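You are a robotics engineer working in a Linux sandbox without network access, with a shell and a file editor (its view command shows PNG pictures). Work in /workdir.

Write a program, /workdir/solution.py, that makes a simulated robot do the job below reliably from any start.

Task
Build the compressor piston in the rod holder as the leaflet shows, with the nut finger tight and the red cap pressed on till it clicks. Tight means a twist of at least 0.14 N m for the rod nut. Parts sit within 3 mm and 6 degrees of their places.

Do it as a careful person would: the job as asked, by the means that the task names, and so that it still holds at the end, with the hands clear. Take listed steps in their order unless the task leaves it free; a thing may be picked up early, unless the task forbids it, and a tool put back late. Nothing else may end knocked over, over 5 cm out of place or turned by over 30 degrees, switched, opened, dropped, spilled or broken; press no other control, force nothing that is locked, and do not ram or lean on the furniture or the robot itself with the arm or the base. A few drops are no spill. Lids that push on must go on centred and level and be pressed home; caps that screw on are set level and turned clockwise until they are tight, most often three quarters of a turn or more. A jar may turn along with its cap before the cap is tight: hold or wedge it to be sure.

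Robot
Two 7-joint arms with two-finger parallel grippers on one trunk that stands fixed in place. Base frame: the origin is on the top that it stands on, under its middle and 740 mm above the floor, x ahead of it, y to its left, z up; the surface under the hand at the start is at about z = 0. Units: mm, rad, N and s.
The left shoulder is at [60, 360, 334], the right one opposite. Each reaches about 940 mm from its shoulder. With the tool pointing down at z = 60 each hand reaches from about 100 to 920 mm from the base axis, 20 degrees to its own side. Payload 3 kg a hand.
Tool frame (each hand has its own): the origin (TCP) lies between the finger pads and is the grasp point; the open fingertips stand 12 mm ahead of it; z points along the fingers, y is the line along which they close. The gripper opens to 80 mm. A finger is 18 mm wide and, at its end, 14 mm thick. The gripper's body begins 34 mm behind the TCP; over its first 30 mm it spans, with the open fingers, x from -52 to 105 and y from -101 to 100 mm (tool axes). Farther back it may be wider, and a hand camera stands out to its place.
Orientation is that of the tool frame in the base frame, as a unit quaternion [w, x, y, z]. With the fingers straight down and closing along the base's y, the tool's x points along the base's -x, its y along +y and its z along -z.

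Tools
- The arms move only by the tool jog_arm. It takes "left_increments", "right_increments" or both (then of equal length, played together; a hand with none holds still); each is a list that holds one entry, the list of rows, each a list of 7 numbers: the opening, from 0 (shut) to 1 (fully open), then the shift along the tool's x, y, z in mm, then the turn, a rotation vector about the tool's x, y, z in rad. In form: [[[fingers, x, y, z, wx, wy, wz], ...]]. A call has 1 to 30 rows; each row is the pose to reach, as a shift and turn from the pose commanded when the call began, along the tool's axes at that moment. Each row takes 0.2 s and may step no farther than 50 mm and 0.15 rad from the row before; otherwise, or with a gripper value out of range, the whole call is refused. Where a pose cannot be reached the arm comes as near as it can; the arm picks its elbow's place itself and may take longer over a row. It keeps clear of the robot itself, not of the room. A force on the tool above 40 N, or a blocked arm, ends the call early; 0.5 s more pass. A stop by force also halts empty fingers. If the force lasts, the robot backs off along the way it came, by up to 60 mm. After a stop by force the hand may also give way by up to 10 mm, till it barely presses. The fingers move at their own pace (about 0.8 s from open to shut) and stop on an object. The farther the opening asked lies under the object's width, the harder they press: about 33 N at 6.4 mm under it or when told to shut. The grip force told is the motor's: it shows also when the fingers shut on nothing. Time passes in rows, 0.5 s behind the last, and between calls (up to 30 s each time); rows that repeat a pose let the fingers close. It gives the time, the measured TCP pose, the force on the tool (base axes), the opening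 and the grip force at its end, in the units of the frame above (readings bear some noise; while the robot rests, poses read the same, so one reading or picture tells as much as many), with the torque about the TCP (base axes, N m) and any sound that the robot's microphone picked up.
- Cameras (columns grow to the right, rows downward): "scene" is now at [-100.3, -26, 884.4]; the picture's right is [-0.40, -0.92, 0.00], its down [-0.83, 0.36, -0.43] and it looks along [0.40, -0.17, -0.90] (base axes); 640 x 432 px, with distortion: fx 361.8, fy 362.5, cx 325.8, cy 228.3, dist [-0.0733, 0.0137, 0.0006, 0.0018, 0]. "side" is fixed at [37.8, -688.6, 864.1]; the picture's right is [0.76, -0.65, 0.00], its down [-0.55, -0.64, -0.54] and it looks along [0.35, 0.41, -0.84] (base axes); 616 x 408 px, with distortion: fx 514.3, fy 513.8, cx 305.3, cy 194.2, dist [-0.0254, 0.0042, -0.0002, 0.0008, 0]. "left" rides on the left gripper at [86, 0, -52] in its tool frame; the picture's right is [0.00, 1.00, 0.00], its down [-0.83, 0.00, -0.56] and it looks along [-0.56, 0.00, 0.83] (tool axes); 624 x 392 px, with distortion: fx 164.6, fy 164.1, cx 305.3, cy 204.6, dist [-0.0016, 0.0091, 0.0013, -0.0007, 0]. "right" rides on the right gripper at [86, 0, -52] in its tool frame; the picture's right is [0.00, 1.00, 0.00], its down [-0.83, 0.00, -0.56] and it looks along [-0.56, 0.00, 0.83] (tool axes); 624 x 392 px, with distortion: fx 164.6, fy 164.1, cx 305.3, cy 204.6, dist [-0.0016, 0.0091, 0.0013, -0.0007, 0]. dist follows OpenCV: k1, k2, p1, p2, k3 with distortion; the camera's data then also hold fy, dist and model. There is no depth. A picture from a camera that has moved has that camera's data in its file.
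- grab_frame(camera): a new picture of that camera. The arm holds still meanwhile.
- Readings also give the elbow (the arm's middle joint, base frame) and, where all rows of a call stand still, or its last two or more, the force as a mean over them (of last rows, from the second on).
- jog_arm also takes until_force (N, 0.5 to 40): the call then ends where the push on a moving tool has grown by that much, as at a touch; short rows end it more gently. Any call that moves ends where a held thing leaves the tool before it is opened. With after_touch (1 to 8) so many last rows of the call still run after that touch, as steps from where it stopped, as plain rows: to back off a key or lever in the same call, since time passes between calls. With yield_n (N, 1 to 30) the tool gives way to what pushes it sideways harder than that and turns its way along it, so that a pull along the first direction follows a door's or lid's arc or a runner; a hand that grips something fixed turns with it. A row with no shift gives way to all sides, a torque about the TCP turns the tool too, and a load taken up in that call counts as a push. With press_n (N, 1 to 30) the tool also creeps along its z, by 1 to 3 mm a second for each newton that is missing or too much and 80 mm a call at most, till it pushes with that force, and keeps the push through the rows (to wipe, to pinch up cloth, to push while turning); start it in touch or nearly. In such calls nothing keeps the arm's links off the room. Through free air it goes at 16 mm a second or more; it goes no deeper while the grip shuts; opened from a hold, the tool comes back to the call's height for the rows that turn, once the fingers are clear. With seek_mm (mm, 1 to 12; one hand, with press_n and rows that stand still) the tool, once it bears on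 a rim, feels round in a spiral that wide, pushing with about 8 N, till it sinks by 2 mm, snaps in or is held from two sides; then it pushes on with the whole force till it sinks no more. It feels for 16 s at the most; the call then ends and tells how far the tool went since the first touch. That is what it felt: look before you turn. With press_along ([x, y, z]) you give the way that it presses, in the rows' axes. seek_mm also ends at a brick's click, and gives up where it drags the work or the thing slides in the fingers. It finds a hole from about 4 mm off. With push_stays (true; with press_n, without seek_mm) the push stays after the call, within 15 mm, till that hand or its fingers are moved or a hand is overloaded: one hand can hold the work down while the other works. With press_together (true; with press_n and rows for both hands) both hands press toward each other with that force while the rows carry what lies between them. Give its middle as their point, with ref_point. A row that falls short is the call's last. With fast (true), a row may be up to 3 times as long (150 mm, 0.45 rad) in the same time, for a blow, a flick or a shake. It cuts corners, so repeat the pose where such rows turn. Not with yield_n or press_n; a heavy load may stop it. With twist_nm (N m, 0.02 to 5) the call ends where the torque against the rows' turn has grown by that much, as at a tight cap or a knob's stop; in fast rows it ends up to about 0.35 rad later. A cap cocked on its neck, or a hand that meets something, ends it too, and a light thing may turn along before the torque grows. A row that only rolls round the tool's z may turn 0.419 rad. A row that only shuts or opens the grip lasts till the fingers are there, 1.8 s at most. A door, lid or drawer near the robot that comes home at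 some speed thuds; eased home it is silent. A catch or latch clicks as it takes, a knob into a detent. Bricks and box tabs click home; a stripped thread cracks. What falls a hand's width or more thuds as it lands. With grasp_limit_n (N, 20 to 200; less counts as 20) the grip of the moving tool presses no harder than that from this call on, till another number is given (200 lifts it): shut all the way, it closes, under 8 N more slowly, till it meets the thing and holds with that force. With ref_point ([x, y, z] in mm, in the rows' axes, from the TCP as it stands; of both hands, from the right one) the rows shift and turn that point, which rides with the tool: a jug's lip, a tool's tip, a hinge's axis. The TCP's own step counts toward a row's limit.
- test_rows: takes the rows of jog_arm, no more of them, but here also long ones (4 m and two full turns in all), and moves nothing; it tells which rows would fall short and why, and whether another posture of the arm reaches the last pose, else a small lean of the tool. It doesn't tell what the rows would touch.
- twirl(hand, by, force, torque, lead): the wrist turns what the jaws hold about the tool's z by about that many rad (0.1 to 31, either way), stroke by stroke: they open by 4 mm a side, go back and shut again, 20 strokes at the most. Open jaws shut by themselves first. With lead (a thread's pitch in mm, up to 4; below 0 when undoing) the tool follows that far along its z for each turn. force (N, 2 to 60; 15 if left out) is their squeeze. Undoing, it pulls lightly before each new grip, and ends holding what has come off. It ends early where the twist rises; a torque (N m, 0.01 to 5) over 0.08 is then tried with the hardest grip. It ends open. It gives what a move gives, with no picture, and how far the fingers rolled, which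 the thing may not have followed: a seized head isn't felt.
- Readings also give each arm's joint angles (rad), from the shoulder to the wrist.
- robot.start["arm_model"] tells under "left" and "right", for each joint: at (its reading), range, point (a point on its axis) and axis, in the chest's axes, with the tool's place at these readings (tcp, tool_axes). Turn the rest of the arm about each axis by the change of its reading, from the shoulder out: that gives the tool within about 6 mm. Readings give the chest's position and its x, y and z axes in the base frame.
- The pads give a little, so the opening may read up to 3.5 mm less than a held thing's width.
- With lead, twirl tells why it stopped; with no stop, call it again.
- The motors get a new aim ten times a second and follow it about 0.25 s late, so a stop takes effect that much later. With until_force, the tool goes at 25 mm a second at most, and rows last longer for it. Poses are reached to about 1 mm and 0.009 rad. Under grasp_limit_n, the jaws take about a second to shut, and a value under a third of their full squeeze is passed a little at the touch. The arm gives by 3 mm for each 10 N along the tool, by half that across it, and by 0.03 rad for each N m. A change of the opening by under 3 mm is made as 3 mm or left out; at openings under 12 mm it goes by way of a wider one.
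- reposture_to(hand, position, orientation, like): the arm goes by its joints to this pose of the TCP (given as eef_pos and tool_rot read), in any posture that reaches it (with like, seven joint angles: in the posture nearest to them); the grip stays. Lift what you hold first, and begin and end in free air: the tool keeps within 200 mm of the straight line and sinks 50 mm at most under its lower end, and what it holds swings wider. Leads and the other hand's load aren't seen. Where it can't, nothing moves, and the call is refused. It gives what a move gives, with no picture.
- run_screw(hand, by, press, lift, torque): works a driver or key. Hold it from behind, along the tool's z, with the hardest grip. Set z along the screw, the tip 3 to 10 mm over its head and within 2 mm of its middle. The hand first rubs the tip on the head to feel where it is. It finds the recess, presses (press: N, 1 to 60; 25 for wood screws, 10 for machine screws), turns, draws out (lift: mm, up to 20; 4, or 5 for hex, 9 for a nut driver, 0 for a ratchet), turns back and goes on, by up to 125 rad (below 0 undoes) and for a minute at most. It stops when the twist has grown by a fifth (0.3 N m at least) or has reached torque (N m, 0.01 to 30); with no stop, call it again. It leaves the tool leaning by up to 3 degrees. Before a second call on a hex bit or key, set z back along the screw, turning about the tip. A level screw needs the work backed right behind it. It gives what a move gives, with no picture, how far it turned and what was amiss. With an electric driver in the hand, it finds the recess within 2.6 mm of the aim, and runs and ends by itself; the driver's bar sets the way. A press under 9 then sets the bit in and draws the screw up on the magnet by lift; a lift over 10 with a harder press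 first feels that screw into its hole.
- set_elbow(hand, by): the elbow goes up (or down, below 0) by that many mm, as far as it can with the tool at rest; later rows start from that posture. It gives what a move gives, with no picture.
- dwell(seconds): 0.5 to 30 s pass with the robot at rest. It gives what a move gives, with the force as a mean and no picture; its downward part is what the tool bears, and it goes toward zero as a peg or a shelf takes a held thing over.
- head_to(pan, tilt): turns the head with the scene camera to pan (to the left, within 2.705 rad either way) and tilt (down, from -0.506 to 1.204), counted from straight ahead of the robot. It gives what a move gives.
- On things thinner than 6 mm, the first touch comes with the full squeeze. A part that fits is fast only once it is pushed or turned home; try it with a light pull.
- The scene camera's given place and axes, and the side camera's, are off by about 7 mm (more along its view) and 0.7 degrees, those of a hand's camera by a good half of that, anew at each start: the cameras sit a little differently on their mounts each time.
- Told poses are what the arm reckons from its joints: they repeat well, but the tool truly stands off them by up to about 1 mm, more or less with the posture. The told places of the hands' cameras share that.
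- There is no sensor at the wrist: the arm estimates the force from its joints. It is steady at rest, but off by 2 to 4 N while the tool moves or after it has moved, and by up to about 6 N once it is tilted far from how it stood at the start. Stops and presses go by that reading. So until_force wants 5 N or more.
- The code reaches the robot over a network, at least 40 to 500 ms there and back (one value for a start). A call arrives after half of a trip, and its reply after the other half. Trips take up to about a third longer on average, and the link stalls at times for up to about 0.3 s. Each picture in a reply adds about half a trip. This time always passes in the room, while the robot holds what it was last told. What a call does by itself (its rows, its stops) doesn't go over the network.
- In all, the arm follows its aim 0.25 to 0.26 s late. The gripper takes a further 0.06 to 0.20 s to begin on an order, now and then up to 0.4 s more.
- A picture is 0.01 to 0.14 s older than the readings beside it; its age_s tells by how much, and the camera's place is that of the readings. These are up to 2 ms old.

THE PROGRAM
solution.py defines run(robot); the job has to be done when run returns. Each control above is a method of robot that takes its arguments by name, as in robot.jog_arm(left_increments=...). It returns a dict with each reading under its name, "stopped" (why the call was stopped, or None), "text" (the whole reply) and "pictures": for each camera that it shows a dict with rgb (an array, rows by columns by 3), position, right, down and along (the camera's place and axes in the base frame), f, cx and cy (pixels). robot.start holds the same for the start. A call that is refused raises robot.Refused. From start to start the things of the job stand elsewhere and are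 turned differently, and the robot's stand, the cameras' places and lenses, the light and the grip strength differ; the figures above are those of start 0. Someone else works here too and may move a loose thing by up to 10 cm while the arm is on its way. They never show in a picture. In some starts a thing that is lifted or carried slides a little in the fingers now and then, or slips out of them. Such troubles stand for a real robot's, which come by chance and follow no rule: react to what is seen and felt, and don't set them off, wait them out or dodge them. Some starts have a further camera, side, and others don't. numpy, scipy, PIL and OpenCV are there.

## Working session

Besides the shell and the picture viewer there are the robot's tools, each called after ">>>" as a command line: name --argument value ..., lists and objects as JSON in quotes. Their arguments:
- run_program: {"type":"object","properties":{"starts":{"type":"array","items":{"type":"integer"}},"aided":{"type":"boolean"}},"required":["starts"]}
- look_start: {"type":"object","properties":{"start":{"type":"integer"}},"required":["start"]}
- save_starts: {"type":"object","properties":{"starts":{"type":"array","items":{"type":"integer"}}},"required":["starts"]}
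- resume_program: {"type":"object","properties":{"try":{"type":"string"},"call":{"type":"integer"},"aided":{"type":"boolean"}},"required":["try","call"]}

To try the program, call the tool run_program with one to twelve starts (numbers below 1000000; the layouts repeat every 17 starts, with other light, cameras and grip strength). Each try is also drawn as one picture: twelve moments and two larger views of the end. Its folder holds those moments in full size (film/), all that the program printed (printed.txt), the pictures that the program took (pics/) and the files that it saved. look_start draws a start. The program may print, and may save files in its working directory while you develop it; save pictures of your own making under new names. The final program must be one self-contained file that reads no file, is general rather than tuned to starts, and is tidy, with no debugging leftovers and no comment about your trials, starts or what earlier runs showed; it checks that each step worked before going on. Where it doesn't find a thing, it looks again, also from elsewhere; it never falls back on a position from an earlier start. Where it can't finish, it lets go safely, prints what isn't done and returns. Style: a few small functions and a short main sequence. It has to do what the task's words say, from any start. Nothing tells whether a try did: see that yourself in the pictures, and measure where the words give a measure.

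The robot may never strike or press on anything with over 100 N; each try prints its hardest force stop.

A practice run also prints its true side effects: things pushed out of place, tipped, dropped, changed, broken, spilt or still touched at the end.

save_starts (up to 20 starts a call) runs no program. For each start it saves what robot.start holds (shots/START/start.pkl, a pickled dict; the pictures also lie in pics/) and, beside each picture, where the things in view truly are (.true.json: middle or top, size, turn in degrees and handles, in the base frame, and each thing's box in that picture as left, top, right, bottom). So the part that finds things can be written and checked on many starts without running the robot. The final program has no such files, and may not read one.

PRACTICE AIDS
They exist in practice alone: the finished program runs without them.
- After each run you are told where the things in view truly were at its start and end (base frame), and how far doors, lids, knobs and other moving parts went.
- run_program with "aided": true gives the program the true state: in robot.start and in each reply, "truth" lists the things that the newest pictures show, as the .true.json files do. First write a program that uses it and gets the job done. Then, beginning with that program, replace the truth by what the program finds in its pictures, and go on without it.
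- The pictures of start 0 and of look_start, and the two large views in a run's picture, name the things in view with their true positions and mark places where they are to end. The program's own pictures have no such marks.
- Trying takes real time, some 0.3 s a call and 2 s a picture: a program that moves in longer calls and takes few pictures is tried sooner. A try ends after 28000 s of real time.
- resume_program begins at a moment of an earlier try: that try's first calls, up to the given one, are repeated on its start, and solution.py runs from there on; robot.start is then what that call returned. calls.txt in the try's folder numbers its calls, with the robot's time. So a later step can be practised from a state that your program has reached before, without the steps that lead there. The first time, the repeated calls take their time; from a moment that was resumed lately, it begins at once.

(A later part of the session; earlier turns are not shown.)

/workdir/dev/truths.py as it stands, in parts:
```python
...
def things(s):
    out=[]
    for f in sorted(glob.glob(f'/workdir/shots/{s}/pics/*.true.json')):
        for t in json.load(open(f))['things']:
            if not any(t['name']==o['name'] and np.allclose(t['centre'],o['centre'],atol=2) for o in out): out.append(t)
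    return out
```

View /workdir/v/a.png

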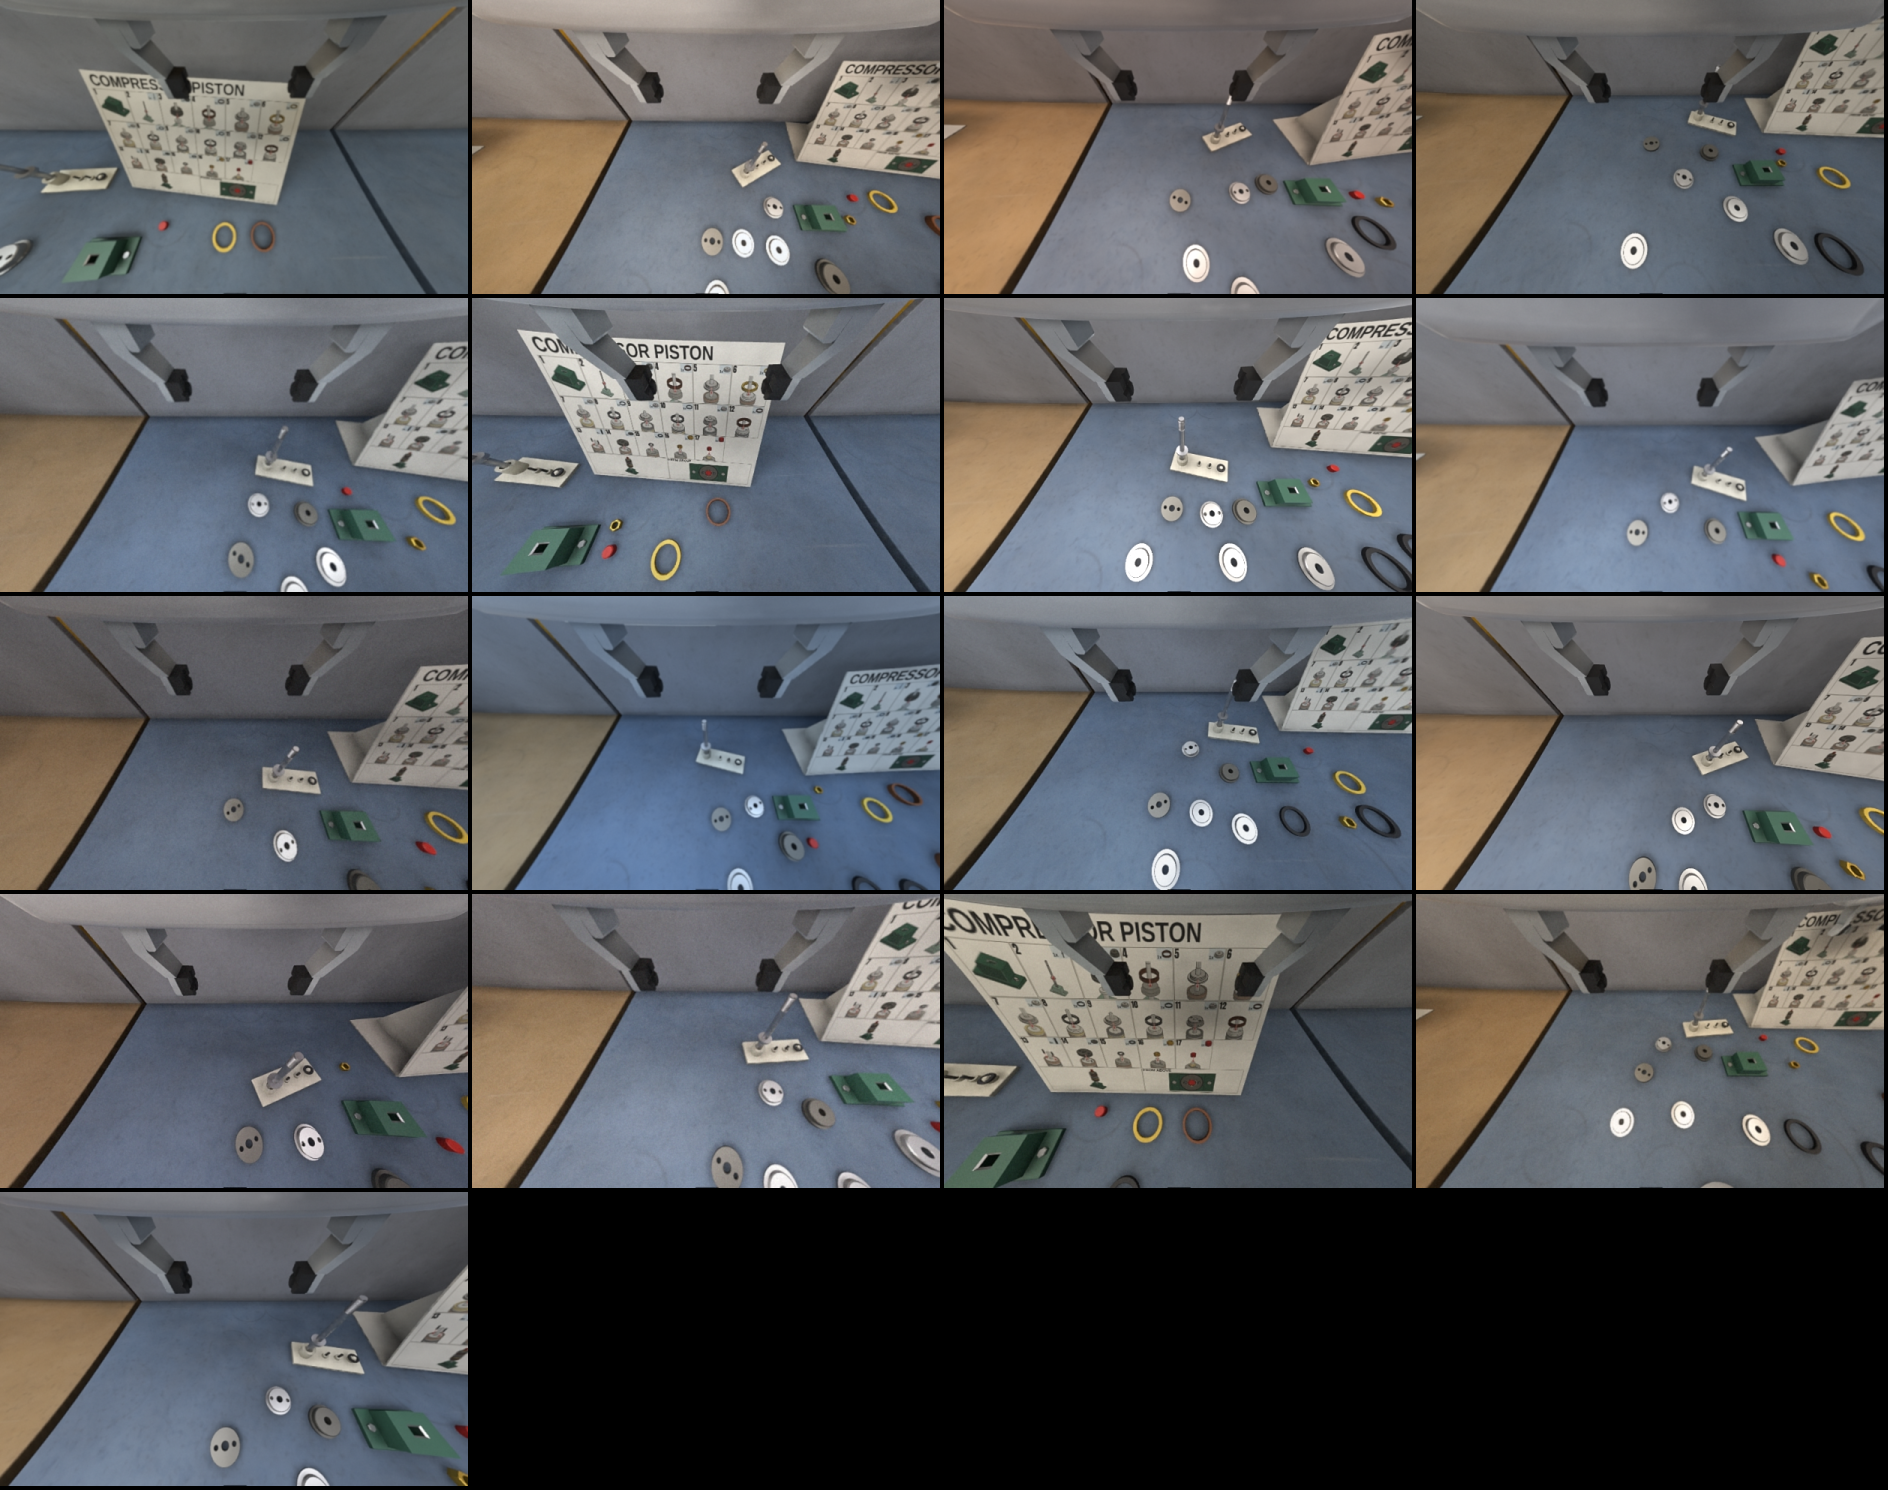

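```bash
cd /workdir; ls; ls dev runs shots | head -100; wc -l dev/*.py
```

```text
dev
pics
runs
shots
solution.py
start0
v
dev:
base.py
cam.py
e1.py
e2.py
e2lib.py
e3.py
e3lib.py
kin.py
log.py
lp.py
py
truths.py

runs:
002_start0
003_start0
004_start0
005_start0
006_start0
007_start0
008_start0
009_start0
010_start0
011_start0
012_start0
013_start0
014_start0
015_start0
016_start0
017_start0
018_start0

shots:
0
1
10
11
12
13
14
15
16
2
3
4
5
6
7
8
9
   49 dev/base.py
   33 dev/cam.py
   18 dev/e1.py
   22 dev/e2.py
   42 dev/e2lib.py
   12 dev/e3.py
   70 dev/e3lib.py
   54 dev/kin.py
   19 dev/log.py
   26 dev/lp.py
    7 dev/truths.py
  352 total
```

```bash
cd /workdir; cat dev/base.py dev/kin.py dev/log.py
```

```text
import os, pickle, time
import numpy as np, cv2
from scipy.spatial.transform import Rotation as Rot

DOWN = np.diag([-1.0, 1.0, -1.0])
def rz(a): return Rot.from_euler('z', a).as_matrix()
def ry(a): return Rot.from_euler('y', a).as_matrix()
def rx(a): return Rot.from_euler('x', a).as_matrix()
def ori(yaw=0.0, tilt=0.0):
    """yaw, tilt in degrees; tilt>0: fingers point forward (away from camera side)"""
    return rz(np.radians(yaw)) @ ry(-np.radians(tilt)) @ DOWN
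def q2m(q): return Rot.from_quat([q[1], q[2], q[3], q[0]]).as_matrix()
def m2q(m):
    q = Rot.from_matrix(m).as_quat(); return [q[3], q[0], q[1], q[2]]

class Arm:
    def __init__(s, robot, side):
        s.robot, s.side = robot, side
        s.take(robot.start)
        s.cp, s.cR = s.p.copy(), s.R.copy()
        s.grip = 1.0
    def take(s, r):
        s.r = r
        s.p = np.array(r[s.side + '_eef_pos']); s.R = q2m(r[s.side + '_tool_rot'])
        s.F = np.array(r[s.side + '_ft_force']); s.T = np.array(r[s.side + '_ft_torque'])
        s.w = r[s.side + '_gripper_width']
    def rows(s, p, R, grip, step=45, turn=0.14):
        d = s.cR.T @ (np.array(p, float) - s.cp); w = Rot.from_matrix(s.cR.T @ R).as_rotvec()
        n = int(max(1, np.ceil(np.linalg.norm(d) / step), np.ceil(np.linalg.norm(w) / turn)))
        return [[grip, *(d * (i + 1) / n), *(w * (i + 1) / n)] for i in range(n)]
    def go(s, p=None, R=None, grip=None, step=45, turn=0.14, hold=0, **kw):
        p = s.cp if p is None else np.array(p, float); R = s.cR if R is None else R
        if grip is not None: s.grip = grip
        while True:
            rows = s.rows(p, R, s.grip, step, turn)
            rows = rows + [rows[-1]] * hold
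            last = len(rows) <= 30
            rows = rows[:30]
            r = s.robot.jog_arm(**{s.side + '_increments': [[[float(v) for v in x] for x in rows]]}, **kw)
            s.take(r)
            if r['stopped']:
                print('stopped:', r['stopped']); s.cp, s.cR = s.p.copy(), s.R.copy(); return r
            s.cp = s.cp + s.cR @ np.array(rows[-1][1:4]); s.cR = s.cR @ Rot.from_rotvec(rows[-1][4:]).as_matrix()
            if last: return r
    def pic(s, name=None):
        r = s.robot.grab_frame(camera=s.side); s.last = r
        p = r['pictures'][s.side]
        if name: pickle.dump(dict(pic=p, p=s.p, R=s.R, w=s.w, truth=r.get('truth')), open(name + '.pkl', 'wb'))
        return p
SHOULDER = {'left': np.array([60., 360, 334]), 'right': np.array([60., -360, 334])}
SIGN = {'left': np.array([-1., 1, -1, 1, -1, 1, -1]), 'right': np.ones(7)}
LO = np.array([-2.862, -1.727, -2.862, 0.105, -2.862, -0.575, -3.647]); HI = np.array([2.862, 1.727, 2.862, 3.036, 2.862, 3.124, 2.076])
OFFSETS = np.array([[0, 0, 0], [0, 0, 0], [0, 0, 316], [82.5, 0, 0], [-82.5, 0, 384], [0, 0, 0], [-88, 0, 207.]])
def turn(axis, a):
    a = np.asarray(a, float); R = np.zeros(a.shape + (3, 3)); i, j = (axis + 1) % 3, (axis + 2) % 3
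    R[..., axis, axis] = 1; R[..., i, i] = R[..., j, j] = np.cos(a); R[..., j, i] = np.sin(a); R[..., i, j] = -np.sin(a)
    return R
def frames(side, q):
    q = np.asarray(q, float) * SIGN[side]; R = np.broadcast_to(np.eye(3), q.shape[:-1] + (3, 3)); p = SHOULDER[side]; out = []
    for k in range(7):
        p = p + R @ OFFSETS[k]; R = R @ turn(1 if k % 2 else 2, q[..., k]); out.append((p, R))
    return out
def postures(side, p, R, n=72):
    q7 = np.linspace(LO[6], HI[6], n) * SIGN[side][6]
    R6 = R @ turn(2, -q7); u = p - R6 @ OFFSETS[6] - SHOULDER[side]
    a, b = OFFSETS[2] + OFFSETS[3], OFFSETS[4]
    with np.errstate(invalid='ignore'):
        q4 = np.arccos(((u * u).sum(1) - a @ a - b @ b) / 2 / np.hypot(a[0], a[2]) / np.hypot(b[0], b[2])) + np.arctan2(a[0], a[2]) - np.arctan2(b[0], b[2])
        v = turn(1, -q4) @ a + b; w = np.einsum('nji,nj->ni', R6, u); out = []
        for s in (1, -1):
            q6 = np.arctan2(-w[:, 0], w[:, 2]) + s * np.arccos(v[:, 2] / np.hypot(w[:, 0], w[:, 2]))
            q6 = (q6 + 2) % (2 * np.pi) - 2
            R5 = R6 @ turn(1, -q6); w5 = np.einsum('nji,nj->ni', R5, u) / v[:, :1]
            q5 = np.arctan2(-w5[:, 1], w5[:, 0]); R3 = R5 @ turn(2, -q5) @ turn(1, -q4)
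            for t in (1, -1):
                out.append(np.stack([np.arctan2(t * R3[:, 1, 2], t * R3[:, 0, 2]), t * np.arccos(R3[:, 2, 2]), np.arctan2(t * R3[:, 2, 1], -t * R3[:, 2, 0]), q4, q5, q6, q7], 1))
    q = np.concatenate(out) * SIGN[side]
    return q[((q > LO) & (q < HI)).all(1)]

# frame, x, y, z, radius
BALLS = np.array([
    (0, 0, 0, -290, 80), (0, 0, 0, -200, 65), (0, 0, -20, -130, 60), (0, 0, -60, -60, 58), (0, 0, -65, 0, 62),
    (1, 0, 65, 0, 62), (1, 0, 55, 70, 58), (1, 0, 0, 140, 60),
    (2, 0, 0, -100, 60), (2, 40, 35, -45, 58), (2, 82.5, 55, 0, 58),
    (3, 0, -55, 0, 58), (3, -45, -35, 50, 58), (3, -82.5, 0, 110, 60),
    (4, 0, 0, -220, 60), (4, 0, 45, -160, 45), (4, 0, 80, -110, 36), (4, 0, 85, -60, 36), (4, 0, 75, 0, 54),
    (5, 0, 0, 0, 54), (5, -45, 0, 0, 50), (5, -88, 0, -35, 48), (5, -88, 0, 25, 47),
    (6, 0, 0, -140, 46), (6, -42, -42, -140, 30), (6, 0, 0, -105, 34), (6, -40, 0, -66, 21), (6, 92, 0, -64, 21), (6, 60, 0, -86, 10)]
    + [(6, 0, y, z, r) for y in (-82, -55, -27, 0, 27, 55, 82) for z, r in ((-56, 24), (-95, 26))]
    + [(6, 0, y, z, 12) for y in (-49, 49) for z in (0, -20)], float)
def balls(side, q):
    f = frames(side, q)
    return np.stack([f[int(b[0])][0] + f[int(b[0])][1] @ b[1:4] for b in BALLS], -2)
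def gaps(a, ra, b, rb):
    return (np.linalg.norm(a[..., :, None, :] - b[..., None, :, :], axis=-1) - ra[:, None] - rb).min((-1, -2))
def robot_gap(side, q, other_q):
    B = balls(side, q); r = BALLS[:, 4]; far, near = BALLS[:, 0] >= 5, BALLS[:, 0] <= 1
    far[18] = True
    other = 'left' if side == 'right' else 'right'
    mast = np.linspace([10, 0, 0], [-100, 0, 885], 14)
    return np.min([gaps(B[..., far, :], r[far], B[..., near, :], r[near]), gaps(B[..., 4:, :], r[4:], balls(other, other_q), r) - 20,
                   gaps(B[..., 4:, :], r[4:], mast, np.full(14, 60.))], 0)
def margin(q): return np.minimum(q - LO, HI - q).min(-1)
class Log:
    def __init__(s, robot): s.robot = robot; s.start = robot.start; s.Refused = robot.Refused; s.n = 0; s.f = open('log.txt', 'w')
    def __getattr__(s, name):
        def call(**kw):
            s.n += 1
            side = kw.get('hand') or ('left' if 'left_increments' in kw else 'right')
            extra = {k: (np.round(v, 2).tolist() if isinstance(v, (list, float)) else v) for k, v in kw.items() if 'incr' not in k and k not in ('position', 'orientation', 'hand')}
            try: r = getattr(s.robot, name)(**kw)
            except s.Refused as e:
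                s.n -= 1
                print('REFUSED', name, side, extra, e, file=s.f, flush=True); raise
            if 'time' in r:
                known = ('time', 'left_', 'right_', 'chest', 'head', 'left joints', 'right joints')
                rest = [l for l in r['text'].split('\n') if not l.startswith(known)]
                print(s.n, name, side[0], 't', r['time'], 'p', r[side + '_eef_pos'], 'w', r[side + '_gripper_width'], r[side + '_grip_force'], 'F', r[side + '_ft_force'], 'T', r[side + '_ft_torque'],
                      'q', np.round(r[side + '_joint angles'], 2).tolist(), extra or '', ' | '.join(rest), file=s.f, flush=True)
            else: print(s.n, name, extra, r['text'], file=s.f, flush=True)
            return r
        return call
```

```bash
cd /workdir; cat dev/e2lib.py dev/e3lib.py dev/e3.py dev/cam.py dev/lp.py dev/truths.py dev/py
```

```text
def best(a, p, Rs, other_q, near=0.05):
    out = []
    for R in Rs:
        q = postures(a.side, np.array(p, float), R)
        if len(q):
            B = balls(a.side, q)
            wall = np.minimum(700 - (B[..., 0] + BALLS[:, 4]).max(-1), (B[..., 8:23, 2] - BALLS[8:23, 4]).min(-1) - 60)
            sc = np.minimum(margin(q), 0.35) + np.minimum(np.minimum(robot_gap(a.side, q, other_q), wall), 60) / 150 - near * np.abs(q - a.r[a.side + '_joint angles']).sum(1)
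            k = sc.argmax(); out.append((sc[k], q[k], R))
    return max(out, key=lambda o: o[0])[1:]
def posture(a, p, Rs):
    other = a.r[('left' if a.side == 'right' else 'right') + '_joint angles']
    q, R = best(a, p, Rs, other)
    try: r = a.robot.reposture_to(hand=a.side, position=list(map(float, p)), orientation=list(map(float, m2q(R))), like=q.tolist())
    except a.robot.Refused as e:
        print(e); return a.go(p, R)
    a.take(r); a.cp, a.cR = np.array(p, float), R
def settle(a, p, R=None, n=2):
    R = a.cR if R is None else R
    a.go(p, R, hold=2)
    for i in range(n):
        print('  err', (a.p - p).round(2), Rot.from_matrix(a.R @ R.T).as_rotvec().round(4))
        a.go(a.cp + p - a.p, R @ a.R.T @ a.cR, hold=1)
    print('  err', (a.p - p).round(2), Rot.from_matrix(a.R @ R.T).as_rotvec().round(4))
def truth(a, *names):
    for t in a.last.get('truth') or []:
        if t['name'] in names: print('   ', t['name'], t['centre'], t['yaw'], t['tilt'])
G = np.array([-8, 0, 11.]); TILT = -41
def at(x, y, z, R): return np.array([x, y, z], float) - R @ G
def tpick(A, x, y, z, yaw, name, **kw):
    R = ori(yaw, TILT)
    posture(A, at(x, y, 230, R), [R]); A.go(grip=1)
    A.go(at(x, y, 50, R), hold=1); A.pic(name + '_above')
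    A.go(at(x, y, z, R), step=15, hold=1); A.pic(name + '_open')
    A.go(grip=0, **kw); A.go(at(x, y, 40, R), step=10, hold=1); A.pic(name + '_held'); truth(A, name)
    A.go(at(x, y, 230, R))
def tplace(A, z, yaw, name):
    R = ori(yaw, TILT)
    posture(A, at(360, -180, 230, R), [R])
    A.go(at(360, -180, 215, R), hold=1); A.pic(name + '_over'); truth(A, name)
    A.go(at(360, -180, z - 4, R), step=6, until_force=8); print(name, 'G at', A.p + A.R @ G); A.pic(name + '_down'); truth(A, name)
    A.go(grip=1); A.go(at(360, -180, 230, R)); A.pic(name + '_done'); truth(A, name, 'piston rod')
def find(A, name, near, low=False):
    c = [t for t in A.last['truth'] if t['name'] == name and (not low or t['centre'][2] < 35)]
    return min(c, key=lambda t: np.hypot(*(np.array(t['centre'][:2]) - near))) if c else None
def gp(A): return (A.p + A.R @ G).round(1)
def tpick(A, name, tag, x, y, z, yaw, **kw):
    R = ori(yaw, TILT)
    posture(A, at(x, y, 240, R), [R]); A.go(grip=1)
    for i in range(6):
        A.go(at(x, y, 55, R), grip=1, hold=1); A.pic(tag + '_above')
        t = find(A, name, (x, y), True); d = np.hypot(t['centre'][0] - x, t['centre'][1] - y); x, y = t['centre'][:2]
        if d > 5: print('   moved', t['centre'], t['tilt']); continue
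        A.go(at(x, y, z, R), step=15, hold=1); A.pic(tag + '_open'); print(tag, 'pick G', gp(A))
        t = find(A, name, (x, y), True)
        if np.hypot(t['centre'][0] - x, t['centre'][1] - y) > 3: continue
        A.go(grip=0, **kw); r = A.go(at(x, y, 40, R), step=10, hold=1); A.pic(tag + '_held'); print('   w', A.w, 'G', gp(A), find(A, name, (x, y))['centre'])
        if r['stopped']: continue
        r = A.go(at(x, y, 240, R), step=25)
        if not r['stopped']: return t
        print('   lost at', gp(A))
def tplace(A, name, tag, zg, z, yaw, X=360, Y=-180, off=(0, 0)):
    """zg: grip height above the part's bottom; z: bottom's goal"""
    R = ori(yaw, TILT); u = rz(np.radians(yaw))[:2, 0]
    posture(A, at(X, Y, 240, R), [R])
    A.go(at(X + 38 * u[0], Y + 38 * u[1], 200 + zg, R), hold=1); A.pic(tag + '_side')
    A.go(at(X, Y, 200 + zg, R), hold=1); A.pic(tag + '_over'); t = find(A, name, (X, Y)); print('   over', t['centre'], t['tilt'], t['yaw'], 'G', gp(A), 'w', A.w)
    X += off[0]; Y += off[1]
    A.go(at(X, Y, 200 + zg, R))
    def seek():
        d = (A.cR.T @ [0, 0, -1]).tolist()
        r = A.robot.jog_arm(**{A.side + '_increments': [[[0, 0, 0, 0, 0, 0, 0]] * 3]}, press_n=6, seek_mm=4, press_along=d); A.take(r); A.cp, A.cR = A.p.copy(), A.R.copy()
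        print('   seek', gp(A), A.F, r['stopped']); return gp(A)[:2]
    r = A.go(at(X, Y, 183 + zg, R), step=2, until_force=6); print('   enter', gp(A), A.F)
    if r['stopped']: X, Y = seek()
    r = A.go(at(X, Y, z + zg - 3, R), step=6, until_force=8); print('   down', gp(A), A.F); A.pic(tag + '_down'); t = find(A, name, (X, Y)); print('   ', t and (t['centre'], t['tilt']))
    if gp(A)[2] > z + zg + 2:
        seek(); A.pic(tag + '_down2'); t = find(A, name, (X, Y)); print('   ', t and (t['centre'], t['tilt']))
    A.go(grip=1); A.go(at(X, Y, 195, R), hold=1); A.pic(tag + '_done'); t = find(A, name, (X, Y)); print('   done', t and (t['centre'], t['foot_top_z'], t['tilt'], t['yaw']))
    A.go(at(X, Y, 240, R))
def vpick(A, name, tag, x, y, z, yaw, dx=0, grip=0.4, **kw):
    R = ori(yaw, 0); o = R @ [dx, 0, 0]
    posture(A, np.array([x, y, 240]) - o, [R]); A.go(grip=grip)
    for i in range(4):
        A.go(np.array([x, y, z + 30]) - o, grip=grip, hold=1); A.pic(tag + '_above')
        t = find(A, name, (x, y), True); d = np.hypot(t['centre'][0] - x, t['centre'][1] - y); x, y = t['centre'][:2]
        if d > 5: print('   moved', t['centre'], t['tilt']); continue
        A.go(np.array([x, y, z]) - o, step=10, hold=1); A.pic(tag + '_open'); print(tag, 'pick', A.p)
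        t = find(A, name, (x, y), True)
        if np.hypot(t['centre'][0] - x, t['centre'][1] - y) > 3: continue
        A.go(grip=0, **kw); r = A.go(np.array([x, y, z + 40]) - o, step=8, hold=1); A.pic(tag + '_held'); t = find(A, name, (x, y)); print('   w', A.w, A.p, t['centre'], t['tilt'])
        if r['stopped']: continue
        r = A.go(np.array([x, y, 240]) - o, step=25)
        if not r['stopped']: return t
        print('   lost at', A.p)
def vseek(A, n=6, mm=3):
    r = A.robot.jog_arm(**{A.side + '_increments': [[[0, 0, 0, 0, 0, 0, 0]] * 3]}, press_n=n, seek_mm=mm); A.take(r); A.cp, A.cR = A.p.copy(), A.R.copy()
    print('   seek', A.p, A.F, r['stopped'])
def show(A, name, tag, X=360, Y=-180):
    A.pic(tag); c = [t for t in A.last['truth'] if t['name'] == name and np.hypot(t['centre'][0] - X, t['centre'][1] - Y) < 30]
    print('  ', tag, A.p, A.F, 'w', A.w, [(t['centre'], t['foot_top_z'], t['tilt'], t['yaw']) for t in c])
def pin(A, tag, x, y, s, off):
    vpick(A, 'dowel pin', tag, x, y, 35.5, -90, dx=-3.5, grip=0.25)
    R = ori(-90 * s, 0); h = np.array([360 + off[0], -180 + off[1] + s * 20.5, 0])
    posture(A, h + [0, 0, 240], [R])
    A.go(h + [0, 0, 188], hold=1); show(A, 'dowel pin', tag + '_over')
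    r = A.go(h + [0, 0, 168], step=2, until_force=5); show(A, 'dowel pin', tag + '_down')
    if A.p[2] > 176: vseek(A); show(A, 'dowel pin', tag + '_down2')
    A.go(grip=0.2); A.go(A.cp + [0, 0, 20], step=10); show(A, 'dowel pin', tag + '_done'); A.go(h + [0, 0, 240])
def tw(A, **kw):
    r = A.robot.twirl(hand=A.side, **kw); A.take(r); A.cp, A.cR = A.p.copy(), A.R.copy()
    print('twirl', kw, 't', r['time'], A.p, A.F, A.T, 'w', A.w, 'q7', r[A.side + '_joint angles'][6], r['stopped'], [l for l in r['text'].split('\n') if not l.startswith(('time', 'left_', 'right_', 'chest', 'head', 'left joints', 'right joints'))], [k for k in r if not k.startswith(('left_', 'right_'))])
def rest(r): return [l for l in r['text'].split('\n') if not l.startswith(('time', 'left_', 'right_', 'chest', 'head', 'left joints', 'right joints', 'stops so', 'stopped in'))], [k for k in r if not k.startswith(('left_', 'right_'))]
def run(robot):
    robot = Log(robot)
    B, A = Arm(robot, 'left'), Arm(robot, 'right'); h = np.array([360, -180, 0])
    B.go([360, 100, 380], ori(0, 0)); B.go([330, 640, 380], ori(45, 0)); A.take(B.r)
    R = ori(-70, TILT); A.go(at(411, -281, 300, R), R)
    tpick(A, 'thread cap', 'cap', 411, -281, 5, -70)
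    R = ori(40, TILT); A.go(at(360, -180, 240, R), R); A.go(at(360, -180, 205, R), hold=1); show(A, 'thread cap', 'cap_over')
    for f in (5, 10, 15, 20, 28):
        r = A.go(at(360, -180, 175, R), step=1.5, until_force=f); show(A, 'thread cap', 'cap_down%d' % f); print(gp(A), rest(r))
    r = A.go(at(360, -180, 200, R), step=1.5, until_force=6); show(A, 'thread cap', 'cap_pull'); print(gp(A), rest(r))
    A.go(grip=0.5); A.go(at(360, -180, 240, R)); show(A, 'thread cap', 'cap_done')
import json, pickle
import numpy as np, cv2
class Cam:
    def __init__(s, p):
        s.c = np.array(p['position'], float)
        M = np.array([p['right'], p['down'], p['along']], float)
        u, _, vt = np.linalg.svd(M); s.M = u @ vt
        s.K = np.array([[p['f'], 0, p['cx']], [0, p.get('fy', p['f']), p['cy']], [0, 0, 1.0]])
        s.d = np.array(p.get('dist', np.zeros(5)), float)
        s.rgb = p.get('rgb')
    def proj(s, P):
        P = np.asarray(P, float); q = (P - s.c) @ s.M.T
        x, y = q[..., 0] / q[..., 2], q[..., 1] / q[..., 2]; r2 = x * x + y * y
        k1, k2, p1, p2, k3 = s.d; f = 1 + r2 * (k1 + r2 * (k2 + r2 * k3))
        u = x * f + 2 * p1 * x * y + p2 * (r2 + 2 * x * x); v = y * f + p1 * (r2 + 2 * y * y) + 2 * p2 * x * y
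        return np.stack([u * s.K[0, 0] + s.K[0, 2], v * s.K[1, 1] + s.K[1, 2]], -1)
    def ray(s, uv):
        uv = np.asarray(uv, float); n = cv2.undistortPointsIter(uv.reshape(-1, 1, 2), s.K, s.d, None, None, (3, 30, 1e-9)).reshape(uv.shape)
        d = np.concatenate([n, np.ones(n.shape[:-1] + (1,))], -1) @ s.M
        return d / np.linalg.norm(d, axis=-1, keepdims=True)
    def at_z(s, uv, z):
        d = s.ray(uv); return s.c + d * ((z - s.c[2]) / d[..., 2:3])
    def warp(s, o, ex, ey, w, h, interp=cv2.INTER_CUBIC):
        j, i = np.meshgrid(np.arange(w), np.arange(h))
        P = np.asarray(o, float) + j[..., None] * np.asarray(ex, float) + i[..., None] * np.asarray(ey, float)
        uv = s.proj(P).astype(np.float32)
        return cv2.remap(s.rgb, uv[..., 0], uv[..., 1], interp)
def load(path):
    path = path[:-4] if path.endswith('.png') else path
    p = json.load(open(path + '.json')); p['rgb'] = cv2.imread(path + '.png')[..., ::-1].copy(); return Cam(p)
def save(name, rgb, k=1):
    if k != 1: rgb = cv2.resize(rgb, None, fx=k, fy=k, interpolation=cv2.INTER_CUBIC)
    cv2.imwrite(name, rgb[..., ::-1] if rgb.ndim == 3 else rgb)
import sys; sys.path.insert(0,'/workdir/dev')
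from cam import *
def lp(path):
    d=pickle.load(open(path,'rb')); c=Cam(d['pic']); c.info=d; return c
def sheet(run,names,out,k=1.5,cols=2,flip=True):
    ims=[]
    for n in names:
        c=lp(f'/workdir/runs/{run}/{n}.pkl'); print(n,c.info['p'])
        ims.append(cv2.resize(c.rgb[::-1,::-1] if flip else c.rgb,None,fx=k,fy=k,interpolation=cv2.INTER_CUBIC))
    while len(ims)%cols: ims.append(ims[0]*0)
    save(out,np.vstack([np.hstack(ims[i:i+cols]) for i in range(0,len(ims),cols)]))
def grid(c,o,ex,ey,xr,yr,s=0.25,step=10):
    """rectify plane o + a*ex + b*ey; a in xr (left to right), b in yr (top to bottom)"""
    ex=np.array(ex,float); ey=np.array(ey,float); sa=np.sign(xr[1]-xr[0])*s; sb=np.sign(yr[1]-yr[0])*s
    W=int(abs(xr[1]-xr[0])/s); H=int(abs(yr[1]-yr[0])/s)
    im=c.warp(np.array(o,float)+xr[0]*ex+yr[0]*ey,ex*sa,ey*sb,W,H).copy()
    ov=im.copy()
    for a in range(int(np.ceil(min(xr)/step))*step,int(max(xr))+1,step):
        x=int(round((a-xr[0])/sa)); cv2.line(ov,(x,0),(x,H),(255,255,0),1); cv2.putText(im,str(a),(x+1,10),0,0.33,(255,0,0),1)
    for b in range(int(np.ceil(min(yr)/step))*step,int(max(yr))+1,step):
        y=int(round((b-yr[0])/sb)); cv2.line(ov,(0,y),(W,y),(255,255,0),1); cv2.putText(im,str(b),(0,y-1),0,0.33,(255,0,0),1)
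    return cv2.addWeighted(im,0.8,ov,0.2,0)
def hcat(ims):
    H=max(i.shape[0] for i in ims); return np.hstack([np.pad(i,((0,H-i.shape[0]),(0,4),(0,0))) for i in ims])
def vcat(ims):
    W=max(i.shape[1] for i in ims); return np.vstack([np.pad(i,((0,4),(0,W-i.shape[1]),(0,0))) for i in ims])
import json,glob,numpy as np
def things(s):
    out=[]
    for f in sorted(glob.glob(f'/workdir/shots/{s}/pics/*.true.json')):
        for t in json.load(open(f))['things']:
            if not any(t['name']==o['name'] and np.allclose(t['centre'],o['centre'],atol=2) for o in out): out.append(t)
    return out
#!/bin/bash
PYTHONPATH=$PYTHONPATH:/workdir/dev exec python "$@"
```

```bash
cd /workdir; dev/py -c "
from truths import *
for s in (0,1):
    print(s)
    for t in things(s): print(json.dumps(t)[:330])
"; ls shots/1 shots/1/pics; ls runs/013_start0 runs/003_start0
```

```text
0
{"name": "piston rod", "centre": [528.0, 51.0, 103.0], "size": [30.0, 30.0, 185.0], "yaw": -88.0, "tilt": 0, "foot_top_z": [10.0, 195.0], "box": [298, 150, 314, 196]}
{"name": "bottom plate", "centre": [250.0, -138.0, 10.0], "size": [54.0, 54.0, 20.0], "yaw": -68.0, "tilt": 0, "foot_top_z": [0.0, 20.0]}
{"name": "rider band", "centre": [255.0, -507.0, 6.0], "size": [56.0, 56.0, 12.0], "yaw": -111.0, "tilt": 0, "foot_top_z": [0.0, 12.0]}
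{"name": "ring carrier", "centre": [222.0, -47.0, 7.0], "size": [54.0, 54.0, 13.0], "yaw": -96.0, "tilt": 0, "foot_top_z": [0.0, 13.0]}
{"name": "scraper ring", "centre": [389.0, -435.0, 4.0], "size": [56.0, 56.0, 8.0], "yaw": -71.0, "tilt": 0, "foot_top_z": [0.0, 8.0], "box": [-43, 24, 36, 81]}
{"name": "ring carrier", "centre": [178.0, 35.0, 7.0], "size": [54.0, 54.0, 13.0], "yaw": -78.0, "tilt": 0, "foot_top_z": [0.0, 13.0]}
{"name": "sealing ring", "centre": [179.0, -260.0, 4.0], "size": [56.0, 56.0, 8.0], "yaw": -81.0, "tilt": 0, "foot_top_z": [0.0, 8.0]}
{"name": "ring carrier", "centre": [282.0, 39.0, 7.0], "size": [54.0, 54.0, 13.0], "yaw": -114.0, "tilt": 0, "foot_top_z": [0.0, 13.0]}
{"name": "sealing ring", "centre": [213.0, -360.0, 4.0], "size": [56.0, 56.0, 8.0], "yaw": -95.0, "tilt": 0, "foot_top_z": [0.0, 8.0]}
{"name": "band carrier", "centre": [369.0, 21.0, 9.0], "size": [54.0, 54.0, 17.0], "yaw": -79.0, "tilt": 0, "foot_top_z": [0.0, 17.0], "box": [272, 31, 304, 75]}
{"name": "rider band", "centre": [390.0, -526.0, 6.0], "size": [56.0, 56.0, 12.0], "yaw": -98.0, "tilt": 0, "foot_top_z": [0.0, 12.0], "box": [-84, 28, -34, 76]}
{"name": "dowel pin", "centre": [529.0, 1.0, 21.0], "size": [6.0, 6.0, 21.0], "yaw": -88.0, "tilt": 0, "foot_top_z": [10.0, 31.0]}
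{"name": "dowel pin", "centre": [531.0, -29.0, 21.0], "size": [6.0, 6.0, 21.0], "yaw": -88.0, "tilt": 0, "foot_top_z": [10.0, 31.0]}
{"name": "top plate", "centre": [336.0, 162.0, 5.0], "size": [54.0, 54.0, 10.0], "yaw": -111.0, "tilt": 0, "foot_top_z": [0.0, 10.0], "box": [359, -1, 398, 50]}
{"name": "rod washer", "centre": [532.0, -61.0, 20.0], "size": [24.0, 24.0, 4.0], "yaw": -88.0, "tilt": 0, "foot_top_z": [18.0, 22.0], "box": [248, 148, 260, 159]}
{"name": "rod nut", "centre": [269.0, -215.0, 6.0], "size": [19.0, 22.0, 12.0], "yaw": -104.0, "tilt": 0, "foot_top_z": [0.0, 12.0]}
1
{"name": "piston rod", "centre": [481.0, 404.0, 103.0], "size": [30.0, 30.0, 185.0], "yaw": -61.0, "tilt": 0, "foot_top_z": [10.0, 195.0], "box": [230, 160, 261, 203]}
{"name": "bottom plate", "centre": [251.0, 248.0, 10.0], "size": [54.0, 54.0, 20.0], "yaw": -88.0, "tilt": 0, "foot_top_z": [0.0, 20.0], "box": [118, -7, 167, 48]}
{"name": "rider band", "centre": [142.0, -72.0, 6.0], "size": [56.0, 56.0, 12.0], "yaw": -95.0, "tilt": 0, "foot_top_z": [0.0, 12.0]}
{"name": "ring carrier", "centre": [291.0, 350.0, 7.0], "size": [54.0, 54.0, 13.0], "yaw": -61.0, "tilt": 0, "foot_top_z": [0.0, 13.0], "box": [201, 38, 233, 78]}
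{"name": "scraper ring", "centre": [406.0, 19.0, 4.0], "size": [56.0, 56.0, 8.0], "yaw": -87.0, "tilt": 0, "foot_top_z": [0.0, 8.0], "box": [56, 108, 98, 138]}
{"name": "ring carrier", "centre": [303.0, 433.0, 7.0], "size": [54.0, 54.0, 13.0], "yaw": -93.0, "tilt": 0, "foot_top_z": [0.0, 13.0], "box": [248, 48, 277, 86]}
{"name": "sealing ring", "centre": [203.0, 141.0, 4.0], "size": [56.0, 56.0, 8.0], "yaw": -66.0, "tilt": 0, "foot_top_z": [0.0, 8.0], "box": [34, -20, 75, -2]}
{"name": "ring carrier", "centre": [212.0, 501.0, 7.0], "size": [54.0, 54.0, 13.0], "yaw": -78.0, "tilt": 0, "foot_top_z": [0.0, 13.0], "box": [282, 0, 314, 20]}
{"name": "sealing ring", "centre": [231.0, 21.0, 4.0], "size": [56.0, 56.0, 8.0], "yaw": -83.0, "tilt": 0, "foot_top_z": [0.0, 8.0], "box": [-96, -46, 1, 15]}
{"name": "band carrier", "centre": [384.0, 335.0, 9.0], "size": [54.0, 54.0, 17.0], "yaw": -99.0, "tilt": 0, "foot_top_z": [0.0, 17.0], "box": [209, 101, 236, 129]}
{"name": "rider band", "centre": [350.0, -76.0, 6.0], "size": [56.0, 56.0, 12.0], "yaw": -99.0, "tilt": 0, "foot_top_z": [0.0, 12.0], "box": [-52, 61, 21, 106]}
{"name": "dowel pin", "centre": [505.0, 360.0, 21.0], "size": [6.0, 6.0, 21.0], "yaw": -61.0, "tilt": 0, "foot_top_z": [10.0, 31.0]}
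{"name": "dowel pin", "centre": [519.0, 334.0, 21.0], "size": [6.0, 6.0, 21.0], "yaw": -61.0, "tilt": 0, "foot_top_z": [10.0, 31.0]}
{"name": "top plate", "centre": [306.0, 511.0, 5.0], "size": [54.0, 54.0, 10.0], "yaw": -95.0, "tilt": 0, "foot_top_z": [0.0, 10.0], "box": [289, 51, 318, 88]}
{"name": "rod washer", "centre": [534.0, 306.0, 20.0], "size": [24.0, 24.0, 4.0], "yaw": -61.0, "tilt": 0, "foot_top_z": [18.0, 22.0], "box": [220, 177, 230, 186]}
{"name": "rod nut", "centre": [357.0, 138.0, 6.0], "size": [19.0, 22.0, 12.0], "yaw": -88.0, "tilt": 0, "foot_top_z": [0.0, 12.0], "box": [111, 91, 130, 106]}
shots/1:
pics
start.pkl

shots/1/pics:
000_left.json
000_left.png
000_left.true.json
000_right.json
000_right.png
000_right.true.json
000_scene.json
000_scene.png
000_scene.true.json
000_side.json
000_side.png
000_side.true.json
runs/003_start0:
bandc0.pkl
bandc1.pkl
bottom0.pkl
bottom1.pkl
calls.txt
cap0.pkl
film
film.png
holder0.pkl
holder1.pkl
holder2.pkl
leaf0.pkl
leaf1.pkl
leaf2.pkl
leaf3.pkl
leaf4.pkl
leaf5.pkl
leaf6.pkl
leaf7.pkl
leaf8.pkl
nut0.pkl
nut1.pkl
pics
pins0.pkl
printed.txt
rider0.pkl
ringc0.pkl
ringc1.pkl
rod0.pkl
rod1.pkl
rod2.pkl
scraper0.pkl
solution.py
top0.pkl
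top1.pkl

runs/013_start0:
calls.txt
film
film.png
log.txt
nut0_above.pkl
nut0_held.pkl
nut0_open.pkl
nut_above.pkl
nut_down.pkl
nut_held.pkl
nut_open.pkl
nut_over.pkl
p11_above.pkl
p11_done.pkl
p11_down.pkl
p11_down2.pkl
p11_held.pkl
p11_open.pkl
p11_over.pkl
p11_side.pkl
pics
printed.txt
solution.py
wash_above.pkl
wash_done.pkl
wash_down.pkl
wash_held.pkl
wash_open.pkl
wash_over.pkl
```

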